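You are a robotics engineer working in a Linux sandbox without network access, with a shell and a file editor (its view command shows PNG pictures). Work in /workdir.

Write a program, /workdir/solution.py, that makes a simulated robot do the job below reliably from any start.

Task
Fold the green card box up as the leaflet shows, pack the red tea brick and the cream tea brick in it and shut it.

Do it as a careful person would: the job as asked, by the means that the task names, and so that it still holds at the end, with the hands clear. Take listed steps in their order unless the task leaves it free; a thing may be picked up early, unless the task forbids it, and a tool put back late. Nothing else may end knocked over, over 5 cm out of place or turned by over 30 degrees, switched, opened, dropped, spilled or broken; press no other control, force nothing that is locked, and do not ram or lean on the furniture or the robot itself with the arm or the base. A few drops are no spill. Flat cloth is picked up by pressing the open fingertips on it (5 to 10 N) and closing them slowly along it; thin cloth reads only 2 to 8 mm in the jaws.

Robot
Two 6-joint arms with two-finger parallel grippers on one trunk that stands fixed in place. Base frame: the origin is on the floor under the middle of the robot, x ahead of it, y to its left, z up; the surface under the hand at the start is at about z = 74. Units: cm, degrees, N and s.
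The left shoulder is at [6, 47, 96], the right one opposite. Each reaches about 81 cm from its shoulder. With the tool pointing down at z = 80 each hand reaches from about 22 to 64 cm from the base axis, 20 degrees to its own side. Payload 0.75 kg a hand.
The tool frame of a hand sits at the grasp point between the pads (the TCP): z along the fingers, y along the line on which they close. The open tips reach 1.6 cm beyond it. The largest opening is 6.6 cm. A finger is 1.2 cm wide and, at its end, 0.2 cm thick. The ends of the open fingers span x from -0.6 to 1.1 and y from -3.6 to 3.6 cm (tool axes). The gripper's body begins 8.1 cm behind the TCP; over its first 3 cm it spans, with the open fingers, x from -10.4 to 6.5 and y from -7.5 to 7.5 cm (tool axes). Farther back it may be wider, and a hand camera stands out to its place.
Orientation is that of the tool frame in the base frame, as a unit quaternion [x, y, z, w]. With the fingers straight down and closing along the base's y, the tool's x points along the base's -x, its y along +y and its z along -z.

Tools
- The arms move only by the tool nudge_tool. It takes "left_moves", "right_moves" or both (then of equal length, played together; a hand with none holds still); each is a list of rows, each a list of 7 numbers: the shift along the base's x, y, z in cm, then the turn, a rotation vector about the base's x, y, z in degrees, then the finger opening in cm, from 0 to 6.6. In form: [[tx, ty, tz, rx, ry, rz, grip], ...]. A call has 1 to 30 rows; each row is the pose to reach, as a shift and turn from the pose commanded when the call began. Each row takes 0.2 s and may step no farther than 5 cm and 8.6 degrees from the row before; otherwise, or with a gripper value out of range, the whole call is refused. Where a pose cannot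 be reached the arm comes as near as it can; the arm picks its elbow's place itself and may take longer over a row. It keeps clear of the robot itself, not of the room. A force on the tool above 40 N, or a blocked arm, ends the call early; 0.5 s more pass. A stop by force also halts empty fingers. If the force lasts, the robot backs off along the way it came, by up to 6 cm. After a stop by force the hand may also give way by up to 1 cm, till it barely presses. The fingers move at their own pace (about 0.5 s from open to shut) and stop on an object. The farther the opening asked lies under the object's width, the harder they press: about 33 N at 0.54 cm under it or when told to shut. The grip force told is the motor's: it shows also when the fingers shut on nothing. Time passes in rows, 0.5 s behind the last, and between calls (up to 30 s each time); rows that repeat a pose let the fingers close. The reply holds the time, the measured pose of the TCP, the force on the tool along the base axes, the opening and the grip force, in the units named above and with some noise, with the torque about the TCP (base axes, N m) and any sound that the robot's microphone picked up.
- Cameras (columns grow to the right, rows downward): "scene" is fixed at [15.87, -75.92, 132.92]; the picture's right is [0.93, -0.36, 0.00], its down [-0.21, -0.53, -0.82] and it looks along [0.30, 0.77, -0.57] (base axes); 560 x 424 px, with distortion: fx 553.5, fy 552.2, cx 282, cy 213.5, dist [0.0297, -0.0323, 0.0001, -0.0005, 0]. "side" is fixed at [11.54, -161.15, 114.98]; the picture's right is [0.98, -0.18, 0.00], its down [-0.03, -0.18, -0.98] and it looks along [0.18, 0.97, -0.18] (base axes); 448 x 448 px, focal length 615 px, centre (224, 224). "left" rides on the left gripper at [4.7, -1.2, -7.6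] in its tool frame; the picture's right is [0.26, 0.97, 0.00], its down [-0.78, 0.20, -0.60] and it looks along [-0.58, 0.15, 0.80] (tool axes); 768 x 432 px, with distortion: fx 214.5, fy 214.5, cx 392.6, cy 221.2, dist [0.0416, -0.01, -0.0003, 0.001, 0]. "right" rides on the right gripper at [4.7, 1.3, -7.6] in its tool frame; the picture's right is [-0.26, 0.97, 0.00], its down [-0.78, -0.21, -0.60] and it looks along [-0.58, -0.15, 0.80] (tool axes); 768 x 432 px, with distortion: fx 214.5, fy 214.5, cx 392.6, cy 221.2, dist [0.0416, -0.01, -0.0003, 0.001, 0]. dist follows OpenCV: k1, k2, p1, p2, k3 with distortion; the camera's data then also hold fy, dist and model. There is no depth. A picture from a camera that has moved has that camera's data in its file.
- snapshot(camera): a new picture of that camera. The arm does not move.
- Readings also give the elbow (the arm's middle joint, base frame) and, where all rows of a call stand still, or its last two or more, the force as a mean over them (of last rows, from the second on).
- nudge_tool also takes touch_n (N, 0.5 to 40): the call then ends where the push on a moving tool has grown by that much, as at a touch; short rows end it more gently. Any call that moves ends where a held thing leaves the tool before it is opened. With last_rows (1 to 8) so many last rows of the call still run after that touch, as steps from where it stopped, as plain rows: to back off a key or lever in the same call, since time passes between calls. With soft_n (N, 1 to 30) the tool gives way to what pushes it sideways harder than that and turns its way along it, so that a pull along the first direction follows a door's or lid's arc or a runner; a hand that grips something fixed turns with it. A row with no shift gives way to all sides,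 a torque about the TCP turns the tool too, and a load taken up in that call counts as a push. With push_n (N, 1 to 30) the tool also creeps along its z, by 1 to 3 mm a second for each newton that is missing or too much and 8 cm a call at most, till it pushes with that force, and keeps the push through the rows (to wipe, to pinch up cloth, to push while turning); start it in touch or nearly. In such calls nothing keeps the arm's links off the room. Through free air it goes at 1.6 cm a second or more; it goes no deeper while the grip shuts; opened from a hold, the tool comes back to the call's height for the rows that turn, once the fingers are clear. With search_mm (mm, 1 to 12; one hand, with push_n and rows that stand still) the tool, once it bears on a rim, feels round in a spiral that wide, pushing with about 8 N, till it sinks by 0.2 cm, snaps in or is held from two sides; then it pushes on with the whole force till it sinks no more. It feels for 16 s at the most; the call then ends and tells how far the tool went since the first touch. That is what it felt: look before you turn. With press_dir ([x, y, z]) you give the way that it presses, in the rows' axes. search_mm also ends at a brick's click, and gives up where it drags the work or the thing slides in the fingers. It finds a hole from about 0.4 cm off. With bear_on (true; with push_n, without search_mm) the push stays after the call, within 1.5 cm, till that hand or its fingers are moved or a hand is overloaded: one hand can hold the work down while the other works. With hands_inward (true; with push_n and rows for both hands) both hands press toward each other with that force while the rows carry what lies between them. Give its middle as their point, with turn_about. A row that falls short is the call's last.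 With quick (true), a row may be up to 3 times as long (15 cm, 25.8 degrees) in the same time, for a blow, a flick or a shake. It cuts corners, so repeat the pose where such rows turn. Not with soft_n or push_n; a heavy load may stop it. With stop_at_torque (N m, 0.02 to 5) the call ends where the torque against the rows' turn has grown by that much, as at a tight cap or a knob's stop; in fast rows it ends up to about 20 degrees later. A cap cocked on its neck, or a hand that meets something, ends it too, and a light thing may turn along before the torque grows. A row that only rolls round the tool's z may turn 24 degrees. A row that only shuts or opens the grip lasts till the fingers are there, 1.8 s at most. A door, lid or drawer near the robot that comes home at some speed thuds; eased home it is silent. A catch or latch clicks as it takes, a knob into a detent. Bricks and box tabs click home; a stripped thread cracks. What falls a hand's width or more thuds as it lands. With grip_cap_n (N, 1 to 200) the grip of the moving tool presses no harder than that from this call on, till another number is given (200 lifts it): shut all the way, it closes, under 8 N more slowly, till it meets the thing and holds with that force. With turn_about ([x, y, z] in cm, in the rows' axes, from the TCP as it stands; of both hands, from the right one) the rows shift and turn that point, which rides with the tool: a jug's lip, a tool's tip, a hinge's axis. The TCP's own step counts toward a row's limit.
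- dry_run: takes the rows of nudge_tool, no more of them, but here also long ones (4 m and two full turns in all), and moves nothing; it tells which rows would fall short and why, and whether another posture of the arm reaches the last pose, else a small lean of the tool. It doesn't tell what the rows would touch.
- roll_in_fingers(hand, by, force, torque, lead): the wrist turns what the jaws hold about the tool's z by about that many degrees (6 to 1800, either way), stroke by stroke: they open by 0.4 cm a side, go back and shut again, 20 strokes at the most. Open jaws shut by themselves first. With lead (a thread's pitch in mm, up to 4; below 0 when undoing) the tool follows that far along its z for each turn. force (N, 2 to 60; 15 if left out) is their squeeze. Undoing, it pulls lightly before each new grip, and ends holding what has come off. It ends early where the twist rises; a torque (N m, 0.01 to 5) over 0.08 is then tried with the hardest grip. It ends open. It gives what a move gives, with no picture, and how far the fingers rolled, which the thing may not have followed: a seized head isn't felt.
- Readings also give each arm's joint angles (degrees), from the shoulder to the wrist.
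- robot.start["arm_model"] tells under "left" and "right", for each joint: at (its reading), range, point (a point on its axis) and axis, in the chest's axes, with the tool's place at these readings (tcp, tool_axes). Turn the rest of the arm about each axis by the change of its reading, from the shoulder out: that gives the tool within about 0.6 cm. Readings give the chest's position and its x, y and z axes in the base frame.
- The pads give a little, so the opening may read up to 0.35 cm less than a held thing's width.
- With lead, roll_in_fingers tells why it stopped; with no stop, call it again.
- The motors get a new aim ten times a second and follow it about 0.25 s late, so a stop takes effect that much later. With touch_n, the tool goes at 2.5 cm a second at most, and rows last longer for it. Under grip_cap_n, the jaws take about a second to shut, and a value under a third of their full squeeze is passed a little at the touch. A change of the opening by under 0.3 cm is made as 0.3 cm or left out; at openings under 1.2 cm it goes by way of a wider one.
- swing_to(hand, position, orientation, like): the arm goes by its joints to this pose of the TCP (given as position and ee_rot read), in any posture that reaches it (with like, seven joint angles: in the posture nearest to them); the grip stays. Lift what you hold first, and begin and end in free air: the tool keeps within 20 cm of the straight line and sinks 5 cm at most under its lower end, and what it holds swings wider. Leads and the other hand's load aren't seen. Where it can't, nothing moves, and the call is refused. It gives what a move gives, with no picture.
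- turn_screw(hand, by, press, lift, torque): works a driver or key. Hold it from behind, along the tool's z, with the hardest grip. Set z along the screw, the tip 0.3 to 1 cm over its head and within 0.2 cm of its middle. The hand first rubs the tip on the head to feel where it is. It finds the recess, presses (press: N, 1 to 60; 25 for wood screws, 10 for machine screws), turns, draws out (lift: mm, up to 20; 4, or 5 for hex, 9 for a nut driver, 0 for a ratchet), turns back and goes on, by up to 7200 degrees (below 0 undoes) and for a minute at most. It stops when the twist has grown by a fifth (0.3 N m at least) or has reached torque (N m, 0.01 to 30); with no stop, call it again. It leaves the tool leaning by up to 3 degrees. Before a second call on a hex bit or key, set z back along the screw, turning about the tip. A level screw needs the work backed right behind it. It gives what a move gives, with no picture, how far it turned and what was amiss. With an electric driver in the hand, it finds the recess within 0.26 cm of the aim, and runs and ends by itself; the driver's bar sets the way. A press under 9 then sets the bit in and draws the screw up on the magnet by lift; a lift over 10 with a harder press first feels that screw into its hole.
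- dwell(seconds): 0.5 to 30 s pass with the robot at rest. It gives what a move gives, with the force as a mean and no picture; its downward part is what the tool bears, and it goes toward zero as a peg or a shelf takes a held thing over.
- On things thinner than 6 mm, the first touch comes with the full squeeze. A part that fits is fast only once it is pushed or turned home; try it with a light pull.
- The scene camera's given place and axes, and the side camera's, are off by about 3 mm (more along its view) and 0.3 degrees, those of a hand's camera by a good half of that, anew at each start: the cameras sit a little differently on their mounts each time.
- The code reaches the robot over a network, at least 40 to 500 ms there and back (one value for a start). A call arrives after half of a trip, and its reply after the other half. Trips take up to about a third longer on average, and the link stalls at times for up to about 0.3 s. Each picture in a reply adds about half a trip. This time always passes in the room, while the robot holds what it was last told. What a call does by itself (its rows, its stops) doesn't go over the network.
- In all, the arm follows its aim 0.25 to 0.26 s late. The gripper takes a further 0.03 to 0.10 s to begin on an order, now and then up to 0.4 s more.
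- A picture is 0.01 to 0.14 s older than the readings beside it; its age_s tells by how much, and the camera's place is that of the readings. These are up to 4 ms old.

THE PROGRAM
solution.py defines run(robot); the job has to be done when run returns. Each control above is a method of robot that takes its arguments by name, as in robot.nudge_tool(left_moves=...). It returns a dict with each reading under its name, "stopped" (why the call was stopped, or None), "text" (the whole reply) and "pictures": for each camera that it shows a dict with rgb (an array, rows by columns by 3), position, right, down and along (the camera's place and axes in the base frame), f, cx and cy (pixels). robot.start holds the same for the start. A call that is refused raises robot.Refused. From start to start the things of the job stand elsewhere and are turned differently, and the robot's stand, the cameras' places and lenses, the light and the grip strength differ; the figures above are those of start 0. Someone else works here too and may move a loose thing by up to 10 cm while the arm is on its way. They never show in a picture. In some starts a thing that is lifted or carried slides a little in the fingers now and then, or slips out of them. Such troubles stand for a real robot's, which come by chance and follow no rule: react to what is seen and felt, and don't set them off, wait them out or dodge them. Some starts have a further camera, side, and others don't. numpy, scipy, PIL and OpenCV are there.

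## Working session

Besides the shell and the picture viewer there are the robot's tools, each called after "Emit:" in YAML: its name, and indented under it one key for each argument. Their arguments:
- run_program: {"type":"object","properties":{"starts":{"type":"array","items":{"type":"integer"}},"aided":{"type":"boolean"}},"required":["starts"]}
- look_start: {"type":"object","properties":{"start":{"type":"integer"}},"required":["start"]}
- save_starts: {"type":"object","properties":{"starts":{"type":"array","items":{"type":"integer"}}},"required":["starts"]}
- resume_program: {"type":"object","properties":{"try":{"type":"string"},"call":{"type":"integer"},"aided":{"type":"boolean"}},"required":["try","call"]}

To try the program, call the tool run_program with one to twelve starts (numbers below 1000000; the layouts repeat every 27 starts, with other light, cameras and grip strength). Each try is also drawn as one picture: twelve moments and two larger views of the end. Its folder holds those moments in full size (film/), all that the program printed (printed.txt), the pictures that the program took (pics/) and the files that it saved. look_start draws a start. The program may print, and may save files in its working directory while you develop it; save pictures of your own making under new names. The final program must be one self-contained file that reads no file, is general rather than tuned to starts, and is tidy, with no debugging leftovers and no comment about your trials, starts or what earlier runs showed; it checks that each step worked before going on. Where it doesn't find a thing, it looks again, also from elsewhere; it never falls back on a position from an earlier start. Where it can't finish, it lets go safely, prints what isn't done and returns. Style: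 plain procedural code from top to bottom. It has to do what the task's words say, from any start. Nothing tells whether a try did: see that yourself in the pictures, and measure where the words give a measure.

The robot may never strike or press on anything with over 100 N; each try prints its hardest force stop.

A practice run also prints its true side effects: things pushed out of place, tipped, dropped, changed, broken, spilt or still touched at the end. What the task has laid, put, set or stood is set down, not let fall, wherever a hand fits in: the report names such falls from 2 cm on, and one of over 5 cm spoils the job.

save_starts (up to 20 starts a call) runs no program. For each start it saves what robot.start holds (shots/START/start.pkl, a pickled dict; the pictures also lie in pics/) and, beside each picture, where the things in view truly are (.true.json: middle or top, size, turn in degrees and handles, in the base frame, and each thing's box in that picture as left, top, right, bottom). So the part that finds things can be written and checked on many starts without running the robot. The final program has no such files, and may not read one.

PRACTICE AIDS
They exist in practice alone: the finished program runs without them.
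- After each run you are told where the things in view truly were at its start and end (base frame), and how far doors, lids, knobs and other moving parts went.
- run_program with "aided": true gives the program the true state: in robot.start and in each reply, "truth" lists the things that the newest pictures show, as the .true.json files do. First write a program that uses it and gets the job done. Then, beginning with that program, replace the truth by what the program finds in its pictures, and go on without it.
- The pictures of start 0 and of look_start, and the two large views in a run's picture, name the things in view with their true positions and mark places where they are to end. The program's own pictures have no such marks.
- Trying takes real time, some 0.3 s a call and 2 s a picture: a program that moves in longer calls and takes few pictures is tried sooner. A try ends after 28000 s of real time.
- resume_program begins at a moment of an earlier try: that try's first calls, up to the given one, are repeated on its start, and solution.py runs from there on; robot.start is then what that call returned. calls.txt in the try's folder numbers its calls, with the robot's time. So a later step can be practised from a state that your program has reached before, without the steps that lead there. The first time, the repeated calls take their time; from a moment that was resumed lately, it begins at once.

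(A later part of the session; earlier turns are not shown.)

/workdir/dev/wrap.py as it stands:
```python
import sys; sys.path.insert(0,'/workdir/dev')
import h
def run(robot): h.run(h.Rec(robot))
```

View /workdir/v.png

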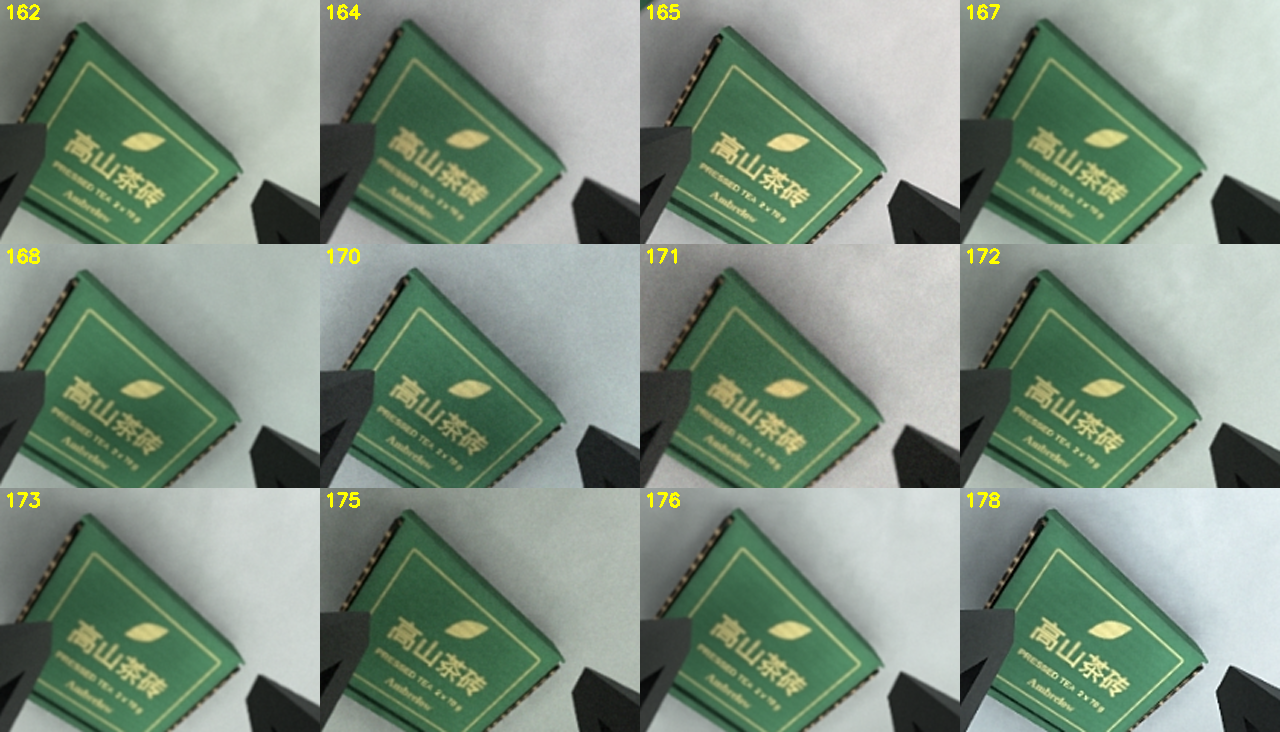

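```bash
cd /workdir && cat > dev/pics.py <<'E'
import sys,glob,cv2,numpy as np,os
# pics.py RUN START first last [cols]
d=glob.glob(f'/workdir/runs/{int(sys.argv[1]):03d}_start{sys.argv[2]}')[0]; a,b=int(sys.argv[3]),int(sys.argv[4]); c=int(sys.argv[5]) if sys.argv[5:] else 4
ims=[]
for f in sorted(glob.glob(d+'/pics/*.png')):
    n=int(os.path.basename(f).split('_')[0])
    if a<=n<=b:
        im=cv2.imread(f); im=im[:,96:672] if im.shape[1]==768 else im
        im=cv2.resize(im,(1280//c,960//c),interpolation=cv2.INTER_AREA); cv2.putText(im,os.path.basename(f)[:-4],(4,14),0,0.5,(0,255,255),1); ims.append(im)
while len(ims)%c: ims.append(0*ims[0])
cv2.imwrite('/workdir/v.png',np.vstack([np.hstack(ims[i:i+c]) for i in range(0,len(ims),c)]))
E
ls runs/093_start175/pics | grep png | tail -32 | tr '\n' ' '; python3 dev/pics.py 93 175 620 720 6
```

```text
606_left.png 615_left.png 618_right.png 622_left.png 629_left.png 632_right.png 634_right.png 642_left.png 645_right.png 648_right.png 650_right.png 652_right.png 654_right.png 666_right.png 668_right.png 670_right.png 672_right.png 674_right.png 688_right.png 690_right.png 693_left.png 700_left.png 703_right.png 707_left.png 710_left.png 712_left.png 715_left.png 718_left.png 721_left.png 730_right.png 744_right.png 761_left.png 
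```

View /workdir/v.png

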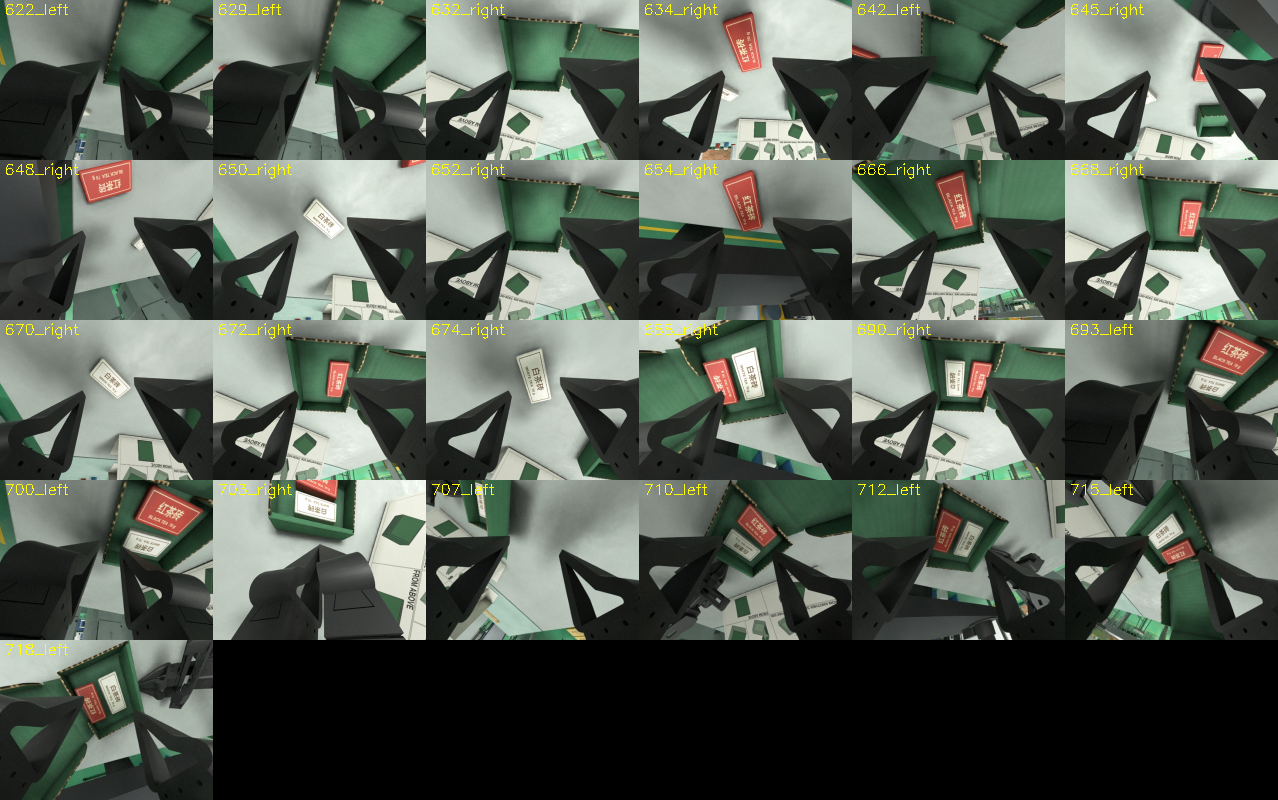

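```bash
cd /workdir && python3 dev/pics.py 93 168 610 696 6; cp v.png v1.png; ls runs/093_start170/pics | grep png | tail -50 | tr '\n' ' '; python3 dev/pics.py 93 170 660 790 6
```

```text
585_left.png 587_left.png 589_left.png 596_left.png 599_right.png 604_left.png 617_left.png 619_left.png 628_left.png 631_left.png 635_right.png 642_right.png 646_left.png 653_left.png 656_right.png 658_right.png 665_left.png 668_right.png 671_right.png 673_right.png 675_right.png 688_right.png 690_right.png 692_right.png 694_right.png 696_right.png 711_right.png 713_right.png 716_left.png 724_left.png 727_right.png 731_left.png 733_left.png 735_left.png 739_left.png 742_left.png 745_left.png 754_right.png 756_right.png 769_right.png 776_left.png 778_left.png 781_right.png 785_left.png 793_right.png 795_right.png 797_right.png 799_right.png 812_right.png 830_left.png 
```

View /workdir/v1.png

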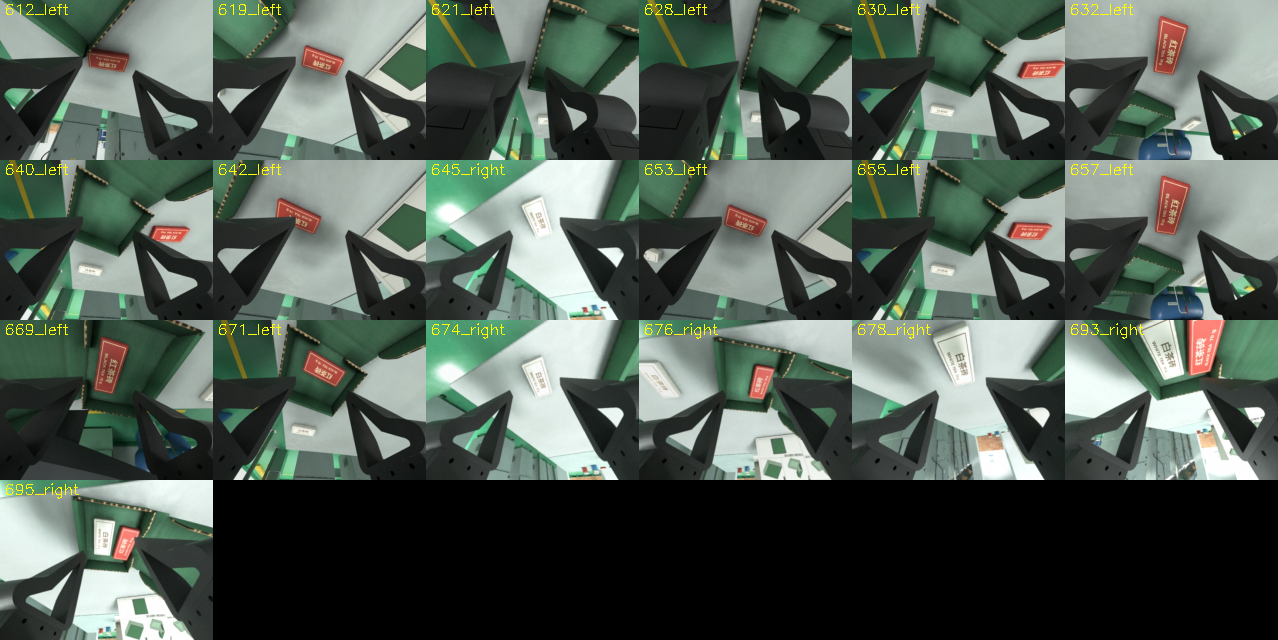

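View /workdir/v.png

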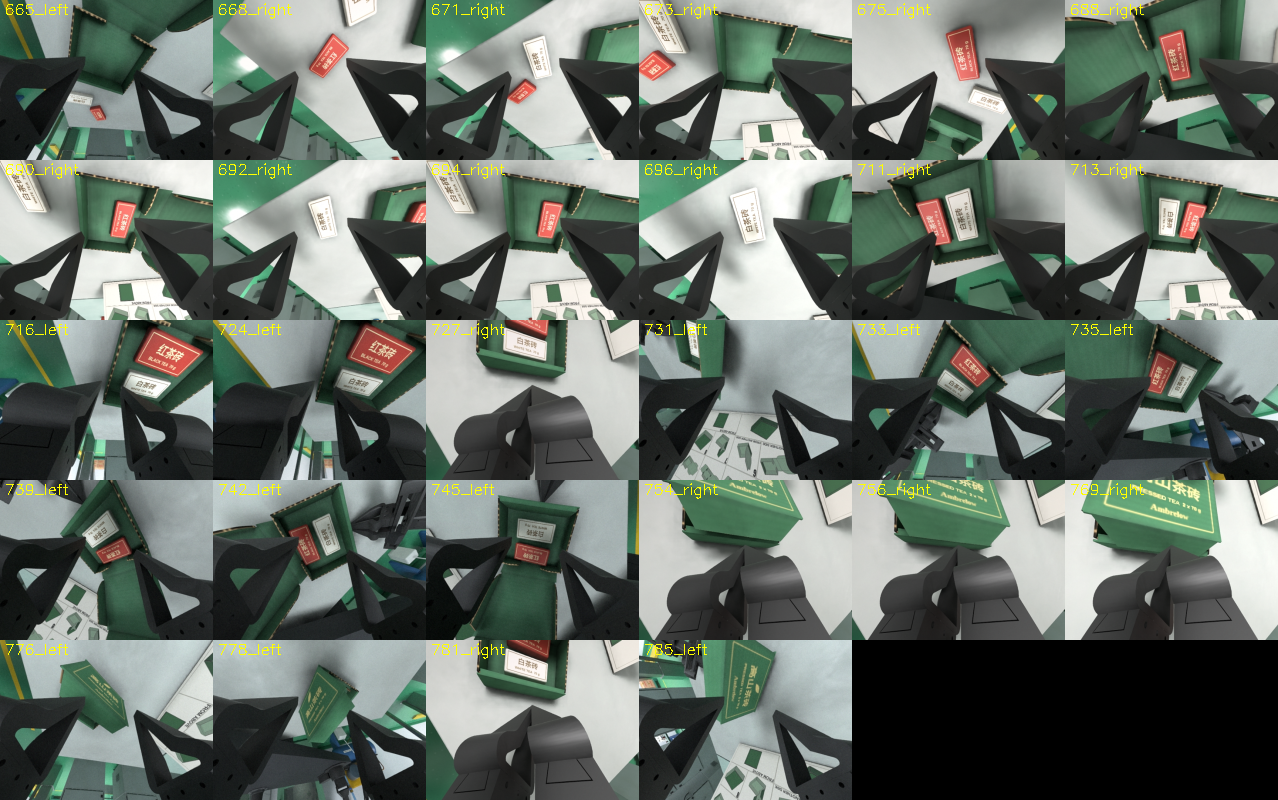

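```bash
cd /workdir && cp dev/wrap.py solution.py
```

```text
(no output)
```

Emit:
run_program:
  starts: [180,185,186,196,201,206,208,210,215,190,193,204]
  aided: true

```text
start 180: the program ran to its end; ended at 1389 s after 695 calls; force stops 0; side effects: none; picture: runs/094_start180/film.png
truly, at the start (base frame, cm): green card box middle [33.6, 0.4, 74.1], turned 33.0 degrees; tea brick middle [56.5, -35.0, 74.8], turned -24.0 degrees; green card box inside top [33.5, 0.5, 74.3], turned 33.0 degrees; tea brick middle [34.8, -23.2, 74.8], turned -101.0 degrees; green card box right side middle [41.7, 5.7, 74.1], turned to 0.0 degrees (shut 90.0, open 0.0); green card box back wall middle [28.6, 7.9, 74.1], turned to -0.0 degrees (shut 90.0, open 0.0); green card box right back ear middle [36.7, 13.1, 74.1], turned to 0.0 degrees (shut 90.0, open 0.0); green card box front wall middle [38.5, -7.1, 74.1], turned to -0.0 degrees (shut 90.0, open 0.0); green card box left side middle [25.5, -5.0, 74.1], turned to 0.0 degrees (shut 90.0, open 0.0); green card box right front ear middle [46.7, -1.9, 74.1], turned to -0.0 degrees (shut 90.0, open 0.0); green card box wall top middle [39.8, -9.1, 74.1], turned to -0.0 degrees (shut 90.0, open 0.0); green card box left back ear middle [20.6, 2.5, 74.1], turned to 0.0 degrees (shut 90.0, open 0.0); green card box inner wall middle [41.1, -11.1, 74.1], turned to 0.0 degrees (shut 90.0, open 0.0); green card box lid middle [23.9, 14.9, 74.1], turned to -0.0 degrees (shut 90.0, open 0.0); green card box left front ear middle [30.5, -12.6, 74.1], turned to -0.0 degrees (shut 90.0, open 0.0); green card box right lid wing middle [31.1, 19.9, 74.1], turned to 0.0 degrees (shut 90.0, open 0.0)
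truly, at the end (base frame, cm): green card box middle [43.5, 8.2, 74.1], turned 19.0 degrees; tea brick middle [42.3, 11.9, 75.1], turned 19.0 degrees; green card box inside top [43.4, 8.4, 74.3], turned 19.0 degrees; tea brick middle [43.5, 6.3, 75.1], turned 20.0 degrees; green card box left back ear middle [36.3, 12.7, 76.2], turned to 89.3 degrees (shut 90.0, open 0.0); green card box back wall middle [41.2, 14.9, 76.2], turned to 86.9 degrees (shut 90.0, open 0.0); green card box right back ear middle [46.4, 16.2, 76.2], turned to 89.3 degrees (shut 90.0, open 0.0); green card box lid middle [43.3, 8.9, 78.3], turned to 92.5 degrees (shut 90.0, open 0.0); green card box left lid wing middle [36.6, 6.3, 76.8], turned to 93.5 degrees (shut 90.0, open 0.0); green card box left side middle [36.3, 5.7, 76.2], turned to 89.6 degrees (shut 90.0, open 0.0); green card box right lid wing middle [50.0, 10.9, 76.8], turned to 95.4 degrees (shut 90.0, open 0.0); green card box right side middle [50.7, 10.7, 76.2], turned to 89.6 degrees (shut 90.0, open 0.0); green card box wall top middle [45.7, 2.0, 78.3], turned to 81.5 degrees (shut 90.0, open 0.0); green card box lid flap middle [45.4, 2.8, 76.8], turned to 86.8 degrees (shut 90.0, open 0.0); green card box left front ear middle [40.8, 0.3, 76.2], turned to 89.5 degrees (shut 90.0, open 0.0); green card box inner wall middle [45.5, 2.3, 76.3], turned to 97.4 degrees (shut 90.0, open 0.0)
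truly, parts that move: green card box right side turns from 90 (shut) to 0 (open) degrees: 0 at the start, 0 to 139.6 on the way, 89.6 at the end; green card box back wall turns from 90 (shut) to 0 (open) degrees: -0 at the start, -1 to 90.9 on the way, 86.9 at the end; green card box right back ear turns from 90 (shut) to 0 (open) degrees: 0 at the start, -11.2 to 146.5 on the way, 89.3 at the end; green card box front wall turns from 90 (shut) to 0 (open) degrees: -0 at the start, -2.5 to 91.2 on the way, 89.3 at the end; green card box left side turns from 90 (shut) to 0 (open) degrees: 0 at the start, 0 to 138.6 on the way, 89.6 at the end; green card box right front ear turns from 90 (shut) to 0 (open) degrees: -0 at the start, -11.2 to 142.3 on the way, 89.5 at the end; green card box wall top turns from 90 (shut) to 0 (open) degrees: -0 at the start, -0.2 to 103.3 on the way, 81.5 at the end; green card box left back ear turns from 90 (shut) to 0 (open) degrees: 0 at the start, -9.1 to 146.6 on the way, 89.3 at the end

start 185: the program ran to its end; ended at 1488 s after 733 calls; force stops 0; side effects: none; picture: runs/094_start185/film.png
truly, at the start (base frame, cm): green card box middle [47.3, 8.8, 74.1], turned 8.0 degrees; tea brick middle [47.0, -35.0, 74.8], turned 3.0 degrees; green card box inside top [47.3, 9.0, 74.3], turned 8.0 degrees; tea brick middle [45.0, -24.3, 74.8], turned 150.0 degrees; green card box left side middle [37.7, 7.4, 74.1], turned to 0.0 degrees (shut 90.0, open 0.0); green card box left front ear middle [39.0, -1.6, 74.1], turned to -0.0 degrees (shut 90.0, open 0.0); green card box left back ear middle [36.4, 16.2, 74.1], turned to 0.0 degrees (shut 90.0, open 0.0); green card box inner wall middle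 [49.3, -4.8, 74.1], turned to 0.0 degrees (shut 90.0, open 0.0); green card box left lid wing middle [36.1, 25.0, 74.1], turned to 0.0 degrees (shut 90.0, open 0.0); green card box wall top middle [48.9, -2.4, 74.1], turned to -0.0 degrees (shut 90.0, open 0.0); green card box front wall middle [48.6, -0.1, 74.1], turned to -0.0 degrees (shut 90.0, open 0.0); green card box back wall middle [46.0, 17.7, 74.1], turned to -0.0 degrees (shut 90.0, open 0.0); green card box lid middle [44.8, 26.0, 74.1], turned to 0.0 degrees (shut 90.0, open 0.0); green card box right side middle [56.9, 10.2, 74.1], turned to 0.0 degrees (shut 90.0, open 0.0); green card box right front ear middle [58.2, 1.2, 74.1], turned to -0.0 degrees (shut 90.0, open 0.0); green card box right back ear middle [55.6, 19.0, 74.1], turned to 0.0 degrees (shut 90.0, open 0.0)
truly, at the end (base frame, cm): green card box middle [44.1, 5.9, 74.1], turned 19.0 degrees; tea brick middle [43.2, 9.6, 75.1], turned 19.0 degrees; green card box inside top [44.1, 6.1, 74.3], turned 19.0 degrees; tea brick middle [44.7, 4.0, 75.1], turned -162.0 degrees; green card box left back ear middle [37.0, 10.5, 76.2], turned to 89.3 degrees (shut 90.0, open 0.0); green card box back wall middle [41.9, 12.6, 76.2], turned to 86.9 degrees (shut 90.0, open 0.0); green card box right back ear middle [47.1, 13.9, 76.2], turned to 89.3 degrees (shut 90.0, open 0.0); green card box lid middle [43.9, 6.6, 78.3], turned to 92.5 degrees (shut 90.0, open 0.0); green card box left lid wing middle [37.3, 4.1, 76.8], turned to 93.7 degrees (shut 90.0, open 0.0); green card box left side middle [36.9, 3.5, 76.2], turned to 89.6 degrees (shut 90.0, open 0.0); green card box right lid wing middle [50.7, 8.6, 76.8], turned to 94.0 degrees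 (shut 90.0, open 0.0); green card box right side middle [51.4, 8.4, 76.2], turned to 89.6 degrees (shut 90.0, open 0.0); green card box left front ear middle [41.4, -2.0, 76.2], turned to 89.5 degrees (shut 90.0, open 0.0); green card box wall top middle [46.3, -0.3, 78.3], turned to 80.5 degrees (shut 90.0, open 0.0); green card box lid flap middle [46.0, 0.5, 76.8], turned to 86.8 degrees (shut 90.0, open 0.0); green card box inner wall middle [46.1, 0.0, 76.3], turned to 98.3 degrees (shut 90.0, open 0.0)
truly, parts that move: green card box left side turns from 90 (shut) to 0 (open) degrees: 0 at the start, 0 to 138.5 on the way, 89.6 at the end; green card box left front ear turns from 90 (shut) to 0 (open) degrees: -0 at the start, -8.7 to 141.9 on the way, 89.5 at the end; green card box left back ear turns from 90 (shut) to 0 (open) degrees: 0 at the start, -8.7 to 146.9 on the way, 89.3 at the end; green card box inner wall turns from 90 (shut) to 0 (open) degrees: 0 at the start, 0 to 107.2 on the way, 98.3 at the end; green card box left lid wing turns from 90 (shut) to 0 (open) degrees: 0 at the start, 0 to 157.8 on the way, 93.7 at the end; green card box wall top turns from 90 (shut) to 0 (open) degrees: -0 at the start, -0.2 to 103.6 on the way, 80.5 at the end; green card box front wall turns from 90 (shut) to 0 (open) degrees: -0 at the start, -1.6 to 91.3 on the way, 89.4 at the end; green card box back wall turns from 90 (shut) to 0 (open) degrees: -0 at the start, -1 to 90.9 on the way, 86.9 at the end

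start 186: the program ran to its end; ended at 1356 s after 726 calls; force stops 0; side effects: none; picture: runs/094_start186/film.png
truly, at the start (base frame, cm): green card box middle [48.9, -3.0, 74.1], turned 25.0 degrees; tea brick middle [35.5, -26.2, 74.8], turned 158.0 degrees; green card box inside top [48.8, -2.9, 74.3], turned 25.0 degrees; tea brick middle [54.3, -29.6, 74.8], turned 145.0 degrees; green card box left back ear middle [36.4, 1.0, 74.1], turned to 0.0 degrees (shut 90.0, open 0.0); green card box left lid wing middle [33.6, 9.4, 74.1], turned to 0.0 degrees (shut 90.0, open 0.0); green card box left side middle [40.1, -7.1, 74.1], turned to 0.0 degrees (shut 90.0, open 0.0); green card box left front ear middle [44.0, -15.4, 74.1], turned to -0.0 degrees (shut 90.0, open 0.0); green card box back wall middle [45.1, 5.1, 74.1], turned to -0.0 degrees (shut 90.0, open 0.0); green card box lid middle [41.6, 12.8, 74.1], turned to 0.0 degrees (shut 90.0, open 0.0); green card box lid flap middle [38.2, 20.1, 74.1], turned to 0.0 degrees (shut 90.0, open 0.0); green card box inner wall middle [54.7, -15.5, 74.1], turned to 0.0 degrees (shut 90.0, open 0.0); green card box wall top middle [53.7, -13.3, 74.1], turned to -0.0 degrees (shut 90.0, open 0.0); green card box right lid wing middle [49.4, 16.7, 74.1], turned to 0.0 degrees (shut 90.0, open 0.0); green card box front wall middle [52.7, -11.2, 74.1], turned to -0.0 degrees (shut 90.0, open 0.0); green card box right back ear middle [54.0, 9.1, 74.1], turned to 0.0 degrees (shut 90.0, open 0.0)
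truly, at the end (base frame, cm): green card box middle [43.6, 6.2, 74.1], turned 20.0 degrees; tea brick middle [42.4, 10.1, 75.1], turned -162.0 degrees; green card box inside top [43.6, 6.4, 74.3], turned 20.0 degrees; tea brick middle [44.1, 4.6, 75.1], turned -159.0 degrees; green card box back wall middle [41.3, 12.8, 76.2], turned to 87.2 degrees (shut 90.0, open 0.0); green card box left back ear middle [36.4, 10.7, 76.2], turned to 89.4 degrees (shut 90.0, open 0.0); green card box right back ear middle [46.5, 14.2, 76.2], turned to 89.5 degrees (shut 90.0, open 0.0); green card box lid middle [43.4, 6.9, 77.9], turned to 95.8 degrees (shut 90.0, open 0.0); green card box left lid wing middle [36.8, 4.4, 76.4], turned to 95.2 degrees (shut 90.0, open 0.0); green card box left side middle [36.4, 3.7, 76.2], turned to 89.7 degrees (shut 90.0, open 0.0); green card box right lid wing middle [50.2, 9.1, 76.4], turned to 91.5 degrees (shut 90.0, open 0.0); green card box right side middle [50.9, 8.8, 76.2], turned to 89.7 degrees (shut 90.0, open 0.0); green card box left front ear middle [41.1, -1.7, 76.2], turned to 89.5 degrees (shut 90.0, open 0.0); green card box wall top middle [45.9, 0.0, 78.3], turned to 80.5 degrees (shut 90.0, open 0.0); green card box lid flap middle [45.6, 0.8, 76.0], turned to 83.7 degrees (shut 90.0, open 0.0); green card box inner wall middle [45.7, 0.4, 76.3], turned to 98.3 degrees (shut 90.0, open 0.0)
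truly, parts that move: green card box left back ear turns from 90 (shut) to 0 (open) degrees: 0 at the start, -9.2 to 146.4 on the way, 89.4 at the end; green card box left lid wing turns from 90 (shut) to 0 (open) degrees: 0 at the start, 0 to 160 on the way, 95.2 at the end; green card box left side turns from 90 (shut) to 0 (open) degrees: 0 at the start, 0 to 138.7 on the way, 89.7 at the end; green card box left front ear turns from 90 (shut) to 0 (open) degrees: -0 at the start, -9.3 to 145.5 on the way, 89.5 at the end; green card box back wall turns from 90 (shut) to 0 (open) degrees: -0 at the start, -0.3 to 90.7 on the way, 87.2 at the end; green card box lid turns from 90 (shut) to 0 (open) degrees: 0 at the start, -0.1 to 95.8 on the way, 95.8 at the end; green card box lid flap turns from 90 (shut) to 0 (open) degrees: 0 at the start, 0 to 127.1 on the way, 83.7 at the end; green card box inner wall turns from 90 (shut) to 0 (open) degrees: 0 at the start, 0 to 107.5 on the way, 98.3 at the end

start 196: the program ran to its end; ended at 1487 s after 770 calls; force stops 0; side effects: none; picture: runs/094_start196/film.png
truly, at the start (base frame, cm): green card box middle [32.4, 14.6, 74.1], turned 57.0 degrees; tea brick middle [57.6, -12.3, 74.8], turned -172.0 degrees; green card box inside top [32.3, 14.7, 74.3], turned 57.0 degrees; tea brick middle [55.6, -0.6, 74.8], turned -158.0 degrees; green card box left front ear middle [34.8, 1.5, 74.1], turned to -0.0 degrees (shut 90.0, open 0.0); green card box left side middle [27.1, 6.5, 74.1], turned to 0.0 degrees (shut 90.0, open 0.0); green card box right side middle [37.8, 22.8, 74.1], turned to 0.0 degrees (shut 90.0, open 0.0); green card box inner wall middle [43.9, 7.1, 74.1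], turned to 0.0 degrees (shut 90.0, open 0.0); green card box wall top middle [42.0, 8.4, 74.1], turned to -0.0 degrees (shut 90.0, open 0.0); green card box right back ear middle [30.3, 27.6, 74.1], turned to 0.0 degrees (shut 90.0, open 0.0); green card box front wall middle [40.0, 9.7, 74.1], turned to -0.0 degrees (shut 90.0, open 0.0); green card box right front ear middle [45.4, 17.8, 74.1], turned to -0.0 degrees (shut 90.0, open 0.0); box leaflet middle [64.3, 42.4, 87.3], turned -49.0 degrees; green card box right lid wing middle [22.4, 31.6, 74.1], turned to 0.0 degrees (shut 90.0, open 0.0); green card box left back ear middle [19.7, 11.4, 74.1], turned to 0.0 degrees (shut 90.0, open 0.0); green card box back wall middle [24.9, 19.5, 74.1], turned to -0.0 degrees (shut 90.0, open 0.0)
truly, at the end (base frame, cm): green card box middle [43.7, 7.2, 74.1], turned 20.0 degrees; tea brick middle [42.5, 10.8, 75.1], turned -161.0 degrees; green card box inside top [43.7, 7.3, 74.3], turned 20.0 degrees; tea brick middle [44.4, 5.4, 75.1], turned -160.0 degrees; green card box left back ear middle [36.5, 11.5, 76.2], turned to 89.3 degrees (shut 90.0, open 0.0); green card box back wall middle [41.3, 13.8, 76.2], turned to 86.9 degrees (shut 90.0, open 0.0); green card box right back ear middle [46.5, 15.2, 76.2], turned to 89.3 degrees (shut 90.0, open 0.0); green card box lid middle [43.5, 7.8, 78.2], turned to 93.2 degrees (shut 90.0, open 0.0); green card box left lid wing middle [36.9, 5.2, 76.7], turned to 94.8 degrees (shut 90.0, open 0.0); green card box left side middle [36.5, 4.5, 76.2], turned to 89.6 degrees (shut 90.0, open 0.0); green card box right lid wing middle [50.3, 10.1, 76.7], turned to 90.4 degrees (shut 90.0, open 0.0); green card box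 right side middle [50.9, 9.8, 76.2], turned to 89.6 degrees (shut 90.0, open 0.0); box leaflet middle [64.3, 42.4, 87.3], turned -49.0 degrees; green card box left front ear middle [41.2, -0.8, 76.2], turned to 89.5 degrees (shut 90.0, open 0.0); green card box wall top middle [46.0, 1.0, 78.3], turned to 81.5 degrees (shut 90.0, open 0.0); green card box lid flap middle [45.7, 1.8, 76.6], turned to 86.2 degrees (shut 90.0, open 0.0)
truly, parts that move: green card box left front ear turns from 90 (shut) to 0 (open) degrees: -0 at the start, -5 to 140.8 on the way, 89.5 at the end; green card box left side turns from 90 (shut) to 0 (open) degrees: 0 at the start, 0 to 136.7 on the way, 89.6 at the end; green card box right side turns from 90 (shut) to 0 (open) degrees: 0 at the start, 0 to 138.2 on the way, 89.6 at the end; green card box inner wall turns from 90 (shut) to 0 (open) degrees: 0 at the start, 0 to 106.5 on the way, 97.4 at the end; green card box wall top turns from 90 (shut) to 0 (open) degrees: -0 at the start, -0.2 to 108.7 on the way, 81.5 at the end; green card box right back ear turns from 90 (shut) to 0 (open) degrees: 0 at the start, -8.2 to 146.6 on the way, 89.3 at the end; green card box front wall turns from 90 (shut) to 0 (open) degrees: -0 at the start, -3 to 91.1 on the way, 89.3 at the end; green card box right front ear turns from 90 (shut) to 0 (open) degrees: -0 at the start, -8.2 to 146 on the way, 89.5 at the end

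start 201: the program ran to its end; ended at 1682 s after 770 calls; force stops 0; side effects: none; picture: runs/094_start201/film.png
truly, at the start (base frame, cm): green card box middle [31.3, 13.3, 74.1], turned 56.0 degrees; tea brick middle [51.8, -3.8, 74.8], turned 111.0 degrees; green card box inside top [31.2, 13.4, 74.3], turned 56.0 degrees; tea brick middle [55.3, 10.6, 74.8], turned -129.0 degrees; green card box left front ear middle [33.5, 0.1, 74.1], turned to -0.0 degrees (shut 90.0, open 0.0); green card box right back ear middle [29.4, 26.3, 74.1], turned to 0.0 degrees (shut 90.0, open 0.0); green card box right side middle [36.8, 21.3, 74.1], turned to 0.0 degrees (shut 90.0, open 0.0); green card box inner wall middle [42.7, 5.6, 74.1], turned to 0.0 degrees (shut 90.0, open 0.0); green card box wall top middle [40.7, 6.9, 74.1], turned to -0.0 degrees (shut 90.0, open 0.0); green card box left side middle [25.9, 5.2, 74.1], turned to 0.0 degrees (shut 90.0, open 0.0); green card box front wall middle [38.8, 8.2, 74.1], turned to -0.0 degrees (shut 90.0, open 0.0); green card box right lid wing middle [21.6, 30.4, 74.1], turned to 0.0 degrees (shut 90.0, open 0.0); box leaflet middle [61.9, 37.9, 87.3], turned -62.0 degrees; green card box right front ear middle [44.3, 16.2, 74.1], turned to -0.0 degrees (shut 90.0, open 0.0); green card box back wall middle [23.9, 18.3, 74.1], turned to -0.0 degrees (shut 90.0, open 0.0); green card box lid middle [16.9, 23.1, 74.1], turned to 0.0 degrees (shut 90.0, open 0.0)
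truly, at the end (base frame, cm): green card box middle [44.2, 8.4, 74.1], turned 19.0 degrees; tea brick middle [42.4, 11.9, 75.1], turned -161.0 degrees; green card box inside top [44.1, 8.6, 74.3], turned 19.0 degrees; tea brick middle [44.6, 6.6, 75.1], turned 19.0 degrees; green card box left back ear middle [37.0, 13.0, 76.2], turned to 89.3 degrees (shut 90.0, open 0.0); green card box back wall middle [41.9, 15.1, 76.2], turned to 86.9 degrees (shut 90.0, open 0.0); green card box right back ear middle [47.1, 16.4, 76.2], turned to 89.3 degrees (shut 90.0, open 0.0); green card box lid middle [43.9, 9.1, 78.2], turned to 93.3 degrees (shut 90.0, open 0.0); green card box left lid wing middle [37.2, 6.6, 76.7], turned to 91.4 degrees (shut 90.0, open 0.0); green card box left side middle [36.9, 6.0, 76.2], turned to 89.6 degrees (shut 90.0, open 0.0); box leaflet middle [61.9, 37.9, 87.3], turned -62.0 degrees; green card box right lid wing middle [50.7, 11.2, 76.7], turned to 93.9 degrees (shut 90.0, open 0.0); green card box right side middle [51.4, 10.9, 76.2], turned to 89.6 degrees (shut 90.0, open 0.0); green card box wall top middle [46.3, 2.2, 78.3], turned to 80.2 degrees (shut 90.0, open 0.0); green card box left front ear middle [41.4, 0.6, 76.2], turned to 89.5 degrees (shut 90.0, open 0.0); green card box inner wall middle [46.2, 2.5, 76.3], turned to 98.7 degrees (shut 90.0, open 0.0)
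truly, parts that move: green card box left front ear turns from 90 (shut) to 0 (open) degrees: -0 at the start, -7.2 to 143.4 on the way, 89.5 at the end; green card box right back ear turns from 90 (shut) to 0 (open) degrees: 0 at the start, -5 to 146.4 on the way, 89.3 at the end; green card box right side turns from 90 (shut) to 0 (open) degrees: 0 at the start, 0 to 136.7 on the way, 89.6 at the end; green card box inner wall turns from 90 (shut) to 0 (open) degrees: 0 at the start, 0 to 108 on the way, 98.7 at the end; green card box wall top turns from 90 (shut) to 0 (open) degrees: -0 at the start, -0.2 to 100.7 on the way, 80.2 at the end; green card box left side turns from 90 (shut) to 0 (open) degrees: 0 at the start, 0 to 137.7 on the way, 89.6 at the end; green card box front wall turns from 90 (shut) to 0 (open) degrees: -0 at the start, -2.1 to 91.8 on the way, 89.4 at the end; green card box right lid wing turns from 90 (shut) to 0 (open) degrees: 0 at the start, 0 to 158.6 on the way, 93.9 at the end

start 206: the program ran to its end; ended at 2099 s after 926 calls; force stops 0; side effects: none; picture: runs/094_start206/film.png
truly, at the start (base frame, cm): green card box middle [37.7, 22.0, 74.1], turned 174.0 degrees; tea brick middle [56.4, -13.1, 74.8], turned 75.0 degrees; green card box inside top [37.7, 21.8, 74.3], turned 174.0 degrees; tea brick middle [52.7, -0.5, 74.8], turned 59.0 degrees; green card box right side middle [28.0, 22.9, 74.1], turned to 0.0 degrees (shut 90.0, open 0.0); green card box back wall middle [36.8, 13.1, 74.1], turned to -0.0 degrees (shut 90.0, open 0.0); green card box front wall middle [38.6, 30.9, 74.1], turned to -0.0 degrees (shut 90.0, open 0.0); green card box right back ear middle [27.2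, 14.1, 74.1], turned to 0.0 degrees (shut 90.0, open 0.0); green card box left side middle [47.4, 21.1, 74.1], turned to 0.0 degrees (shut 90.0, open 0.0); green card box wall top middle [38.8, 33.3, 74.1], turned to -0.0 degrees (shut 90.0, open 0.0); green card box right front ear middle [28.9, 32.0, 74.1], turned to -0.0 degrees (shut 90.0, open 0.0); green card box left back ear middle [46.5, 12.2, 74.1], turned to 0.0 degrees (shut 90.0, open 0.0); green card box inner wall middle [39.0, 35.7, 74.1], turned to 0.0 degrees (shut 90.0, open 0.0); green card box left front ear middle [48.2, 30.2, 74.1], turned to -0.0 degrees (shut 90.0, open 0.0); green card box lid middle [36.0, 4.7, 74.1], turned to 0.0 degrees (shut 90.0, open 0.0); green card box right lid wing middle [27.3, 5.2, 74.1], turned to 0.0 degrees (shut 90.0, open 0.0)
truly, at the end (base frame, cm): green card box middle [43.7, 6.2, 74.1], turned 15.0 degrees; tea brick middle [42.9, 9.8, 75.1], turned 14.0 degrees; green card box inside top [43.6, 6.3, 74.3], turned 15.0 degrees; tea brick middle [44.2, 4.3, 75.1], turned -164.0 degrees; green card box left back ear middle [36.8, 11.2, 76.2], turned to 89.3 degrees (shut 90.0, open 0.0); green card box back wall middle [41.9, 12.9, 76.2], turned to 86.9 degrees (shut 90.0, open 0.0); box leaflet middle [55.4, 44.2, 87.3], turned -47.0 degrees; green card box right back ear middle [47.1, 13.9, 76.2], turned to 89.3 degrees (shut 90.0, open 0.0); green card box lid middle [43.5, 6.9, 78.3], turned to 92.5 degrees (shut 90.0, open 0.0); green card box left lid wing middle [36.7, 4.8, 76.8], turned to 94.5 degrees (shut 90.0, open 0.0); green card box left side middle [36.3, 4.2, 76.2], turned to 89.6 degrees (shut 90.0, open 0.0); green card box right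 lid wing middle [50.4, 8.4, 76.8], turned to 93.4 degrees (shut 90.0, open 0.0); green card box right side middle [51.1, 8.2, 76.2], turned to 89.6 degrees (shut 90.0, open 0.0); green card box left front ear middle [40.5, -1.5, 76.2], turned to 89.5 degrees (shut 90.0, open 0.0); green card box wall top middle [45.4, -0.2, 78.3], turned to 84.6 degrees (shut 90.0, open 0.0); green card box lid flap middle [45.2, 0.6, 76.8], turned to 86.7 degrees (shut 90.0, open 0.0)
truly, parts that move: green card box right side turns from 90 (shut) to 0 (open) degrees: 0 at the start, 0 to 138.8 on the way, 89.6 at the end; green card box back wall turns from 90 (shut) to 0 (open) degrees: -0 at the start, -0.3 to 90.9 on the way, 86.9 at the end; green card box front wall turns from 90 (shut) to 0 (open) degrees: -0 at the start, -2.2 to 91.6 on the way, 89.3 at the end; green card box right back ear turns from 90 (shut) to 0 (open) degrees: 0 at the start, -9.3 to 146.5 on the way, 89.3 at the end; green card box left side turns from 90 (shut) to 0 (open) degrees: 0 at the start, 0 to 141.4 on the way, 89.6 at the end; green card box wall top turns from 90 (shut) to 0 (open) degrees: -0 at the start, -0.1 to 113.3 on the way, 84.6 at the end; green card box right front ear turns from 90 (shut) to 0 (open) degrees: -0 at the start, -9.3 to 146.8 on the way, 89.5 at the end; green card box left back ear turns from 90 (shut) to 0 (open) degrees: 0 at the start, -11.3 to 146.6 on the way, 89.3 at the end

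start 208: the program ran to its end; ended at 1437 s after 758 calls; force stops 0; side effects: none; picture: runs/094_start208/film.png
truly, at the start (base frame, cm): green card box middle [35.7, 18.2, 74.1], turned 71.0 degrees; tea brick middle [53.0, -0.8, 74.8], turned -149.0 degrees; green card box inside top [35.6, 18.3, 74.3], turned 71.0 degrees; tea brick middle [60.3, -17.8, 74.8], turned -140.0 degrees; green card box right side middle [38.8, 27.4, 74.1], turned to 0.0 degrees (shut 90.0, open 0.0); green card box right front ear middle [47.5, 24.5, 74.1], turned to -0.0 degrees (shut 90.0, open 0.0); green card box front wall middle [44.2, 15.3, 74.1], turned to -0.0 degrees (shut 90.0, open 0.0); green card box wall top middle [46.5, 14.6, 74.1], turned to -0.0 degrees (shut 90.0, open 0.0); green card box right back ear middle [30.4, 30.2, 74.1], turned to 0.0 degrees (shut 90.0, open 0.0); green card box inner wall middle [48.7, 13.8, 74.1], turned to 0.0 degrees (shut 90.0, open 0.0); green card box back wall middle [27.2, 21.1, 74.1], turned to -0.0 degrees (shut 90.0, open 0.0); green card box left side middle [32.6, 9.0, 74.1], turned to 0.0 degrees (shut 90.0, open 0.0); green card box left front ear middle [41.3, 6.1, 74.1], turned to -0.0 degrees (shut 90.0, open 0.0); box leaflet middle [63.6, 38.9, 87.3], turned -59.0 degrees; green card box left back ear middle [24.2, 11.9, 74.1], turned to 0.0 degrees (shut 90.0, open 0.0); green card box right lid wing middle [21.8, 32.1, 74.1], turned to 0.0 degrees (shut 90.0, open 0.0)
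truly, at the end (base frame, cm): green card box middle [42.9, 6.1, 74.1], turned 18.0 degrees; tea brick middle [41.8, 10.0, 75.1], turned -163.0 degrees; green card box inside top [42.9, 6.3, 74.3], turned 18.0 degrees; tea brick middle [43.3, 4.2, 75.1], turned -162.0 degrees; green card box left back ear middle [35.8, 10.7, 76.2], turned to 89.5 degrees (shut 90.0, open 0.0); green card box back wall middle [40.7, 12.8, 76.2], turned to 87.2 degrees (shut 90.0, open 0.0); green card box right back ear middle [45.9, 14.0, 76.2], turned to 89.5 degrees (shut 90.0, open 0.0); green card box lid middle [42.7, 6.8, 77.9], turned to 95.6 degrees (shut 90.0, open 0.0); green card box left lid wing middle [36.0, 4.4, 76.4], turned to 94.4 degrees (shut 90.0, open 0.0); green card box left side middle [35.6, 3.7, 76.2], turned to 89.7 degrees (shut 90.0, open 0.0); box leaflet middle [63.6, 38.9, 87.3], turned -59.0 degrees; green card box right lid wing middle [49.5, 8.8, 76.4], turned to 93.0 degrees (shut 90.0, open 0.0); green card box right side middle [50.2, 8.5, 76.2], turned to 89.7 degrees (shut 90.0, open 0.0); green card box left front ear middle [40.1, -1.8, 76.2], turned to 89.5 degrees (shut 90.0, open 0.0); green card box wall top middle [45.0, -0.2, 78.3], turned to 82.0 degrees (shut 90.0, open 0.0); green card box lid flap middle [44.7, 0.6, 76.0], turned to 83.9 degrees (shut 90.0, open 0.0)
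truly, parts that move: green card box right side turns from 90 (shut) to 0 (open) degrees: 0 at the start, 0 to 140.4 on the way, 89.7 at the end; green card box right front ear turns from 90 (shut) to 0 (open) degrees: -0 at the start, -12.8 to 146.3 on the way, 89.5 at the end; green card box front wall turns from 90 (shut) to 0 (open) degrees: -0 at the start, -2 to 91.3 on the way, 89.3 at the end; green card box wall top turns from 90 (shut) to 0 (open) degrees: -0 at the start, -0.2 to 107.6 on the way, 82 at the end; green card box right back ear turns from 90 (shut) to 0 (open) degrees: 0 at the start, -12.8 to 146.4 on the way, 89.5 at the end; green card box inner wall turns from 90 (shut) to 0 (open) degrees: 0 at the start, 0 to 107.2 on the way, 96.9 at the end; green card box back wall turns from 90 (shut) to 0 (open) degrees: -0 at the start, -0.4 to 90.7 on the way, 87.2 at the end; green card box left side turns from 90 (shut) to 0 (open) degrees: 0 at the start, 0 to 139 on the way, 89.7 at the end

start 210: the program ran to its end; ended at 1471 s after 655 calls; force stops 0; side effects: none; picture: runs/094_start210/film.png
truly, at the start (base frame, cm): green card box middle [37.3, 22.4, 74.1], turned 22.0 degrees; tea brick middle [50.6, 2.3, 74.8], turned -117.0 degrees; green card box inside top [37.3, 22.5, 74.3], turned 22.0 degrees; tea brick middle [42.0, -4.5, 74.8], turned 135.0 degrees; green card box back wall middle [33.9, 30.7, 74.1], turned to -0.0 degrees (shut 90.0, open 0.0); green card box lid middle [30.7, 38.5, 74.1], turned to 0.0 degrees (shut 90.0, open 0.0); green card box right back ear middle [42.9, 34.3, 74.1], turned to 0.0 degrees (shut 90.0, open 0.0); green card box left front ear middle [31.8, 10.2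, 74.1], turned to -0.0 degrees (shut 90.0, open 0.0); green card box right lid wing middle [38.7, 42.0, 74.1], turned to 0.0 degrees (shut 90.0, open 0.0); green card box left back ear middle [25.0, 26.9, 74.1], turned to 0.0 degrees (shut 90.0, open 0.0); green card box right side middle [46.3, 26.0, 74.1], turned to 0.0 degrees (shut 90.0, open 0.0); green card box left lid wing middle [22.5, 35.4, 74.1], turned to 0.0 degrees (shut 90.0, open 0.0); box leaflet middle [56.5, 48.4, 87.3], turned -50.0 degrees; green card box lid flap middle [27.7, 45.9, 74.1], turned to 0.0 degrees (shut 90.0, open 0.0); green card box left side middle [28.3, 18.7, 74.1], turned to 0.0 degrees (shut 90.0, open 0.0); green card box inner wall middle [42.5, 9.7, 74.1], turned to 0.0 degrees (shut 90.0, open 0.0)
truly, at the end (base frame, cm): green card box middle [39.7, 5.4, 74.1], turned 36.0 degrees; tea brick middle [59.5, -17.6, 74.8], turned -152.0 degrees; green card box inside top [39.6, 5.5, 74.3], turned 36.0 degrees; tea brick middle [51.5, -13.7, 74.8], turned 36.0 degrees; green card box lid flap middle [24.8, 26.1, 74.2], turned to 0.3 degrees (shut 90.0, open 0.0); green card box right lid wing middle [36.4, 24.9, 74.2], turned to 0.1 degrees (shut 90.0, open 0.0); green card box lid middle [29.5, 19.6, 74.2], turned to 0.0 degrees (shut 90.0, open 0.0); green card box right back ear middle [40.1, 14.0, 76.2], turned to 86.1 degrees (shut 90.0, open 0.0); green card box left lid wing middle [22.3, 14.7, 74.2], turned to 0.3 degrees (shut 90.0, open 0.0); green card box back wall middle [34.4, 12.7, 74.1], turned to 0.0 degrees (shut 90.0, open 0.0); green card box left back ear middle [31.4, 7.7, 76.2], turned to 86.4 degrees (shut 90.0, open 0.0); box leaflet middle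 [56.5, 48.4, 87.3], turned -50.0 degrees; green card box right side middle [45.9, 9.9, 76.2], turned to 89.1 degrees (shut 90.0, open 0.0); green card box left front ear middle [39.4, -2.9, 76.2], turned to 89.5 degrees (shut 90.0, open 0.0); green card box left side middle [33.4, 0.9, 76.2], turned to 89.1 degrees (shut 90.0, open 0.0); green card box wall top middle [43.5, 0.0, 78.3], turned to 88.7 degrees (shut 90.0, open 0.0)
truly, parts that move: green card box back wall turns from 90 (shut) to 0 (open) degrees: -0 at the start, -1.3 to 1.8 on the way, 0 at the end; green card box lid turns from 90 (shut) to 0 (open) degrees: 0 at the start, -0.6 to 0.8 on the way, 0 at the end; green card box right back ear turns from 90 (shut) to 0 (open) degrees: 0 at the start, -16.7 to 146 on the way, 86.1 at the end; green card box left front ear turns from 90 (shut) to 0 (open) degrees: -0 at the start, -12.6 to 145.5 on the way, 89.5 at the end; green card box right lid wing turns from 90 (shut) to 0 (open) degrees: 0 at the start, 0 to 0.1 on the way, 0.1 at the end; green card box left back ear turns from 90 (shut) to 0 (open) degrees: 0 at the start, -12.6 to 146.6 on the way, 86.4 at the end; green card box right side turns from 90 (shut) to 0 (open) degrees: 0 at the start, 0 to 143.7 on the way, 89.1 at the end; green card box left lid wing turns from 90 (shut) to 0 (open) degrees: 0 at the start, 0 to 0.3 on the way, 0.3 at the end
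Stopped: the front wall is not locked. Not done: make the front wall, fold the wings and the flap, raise the back wall, pack the red brick, pack the cream brick, shut the lid.

start 215: the program ran to its end; ended at 2042 s after 1037 calls; force stops 0; side effects: none; picture: runs/094_start215/film.png
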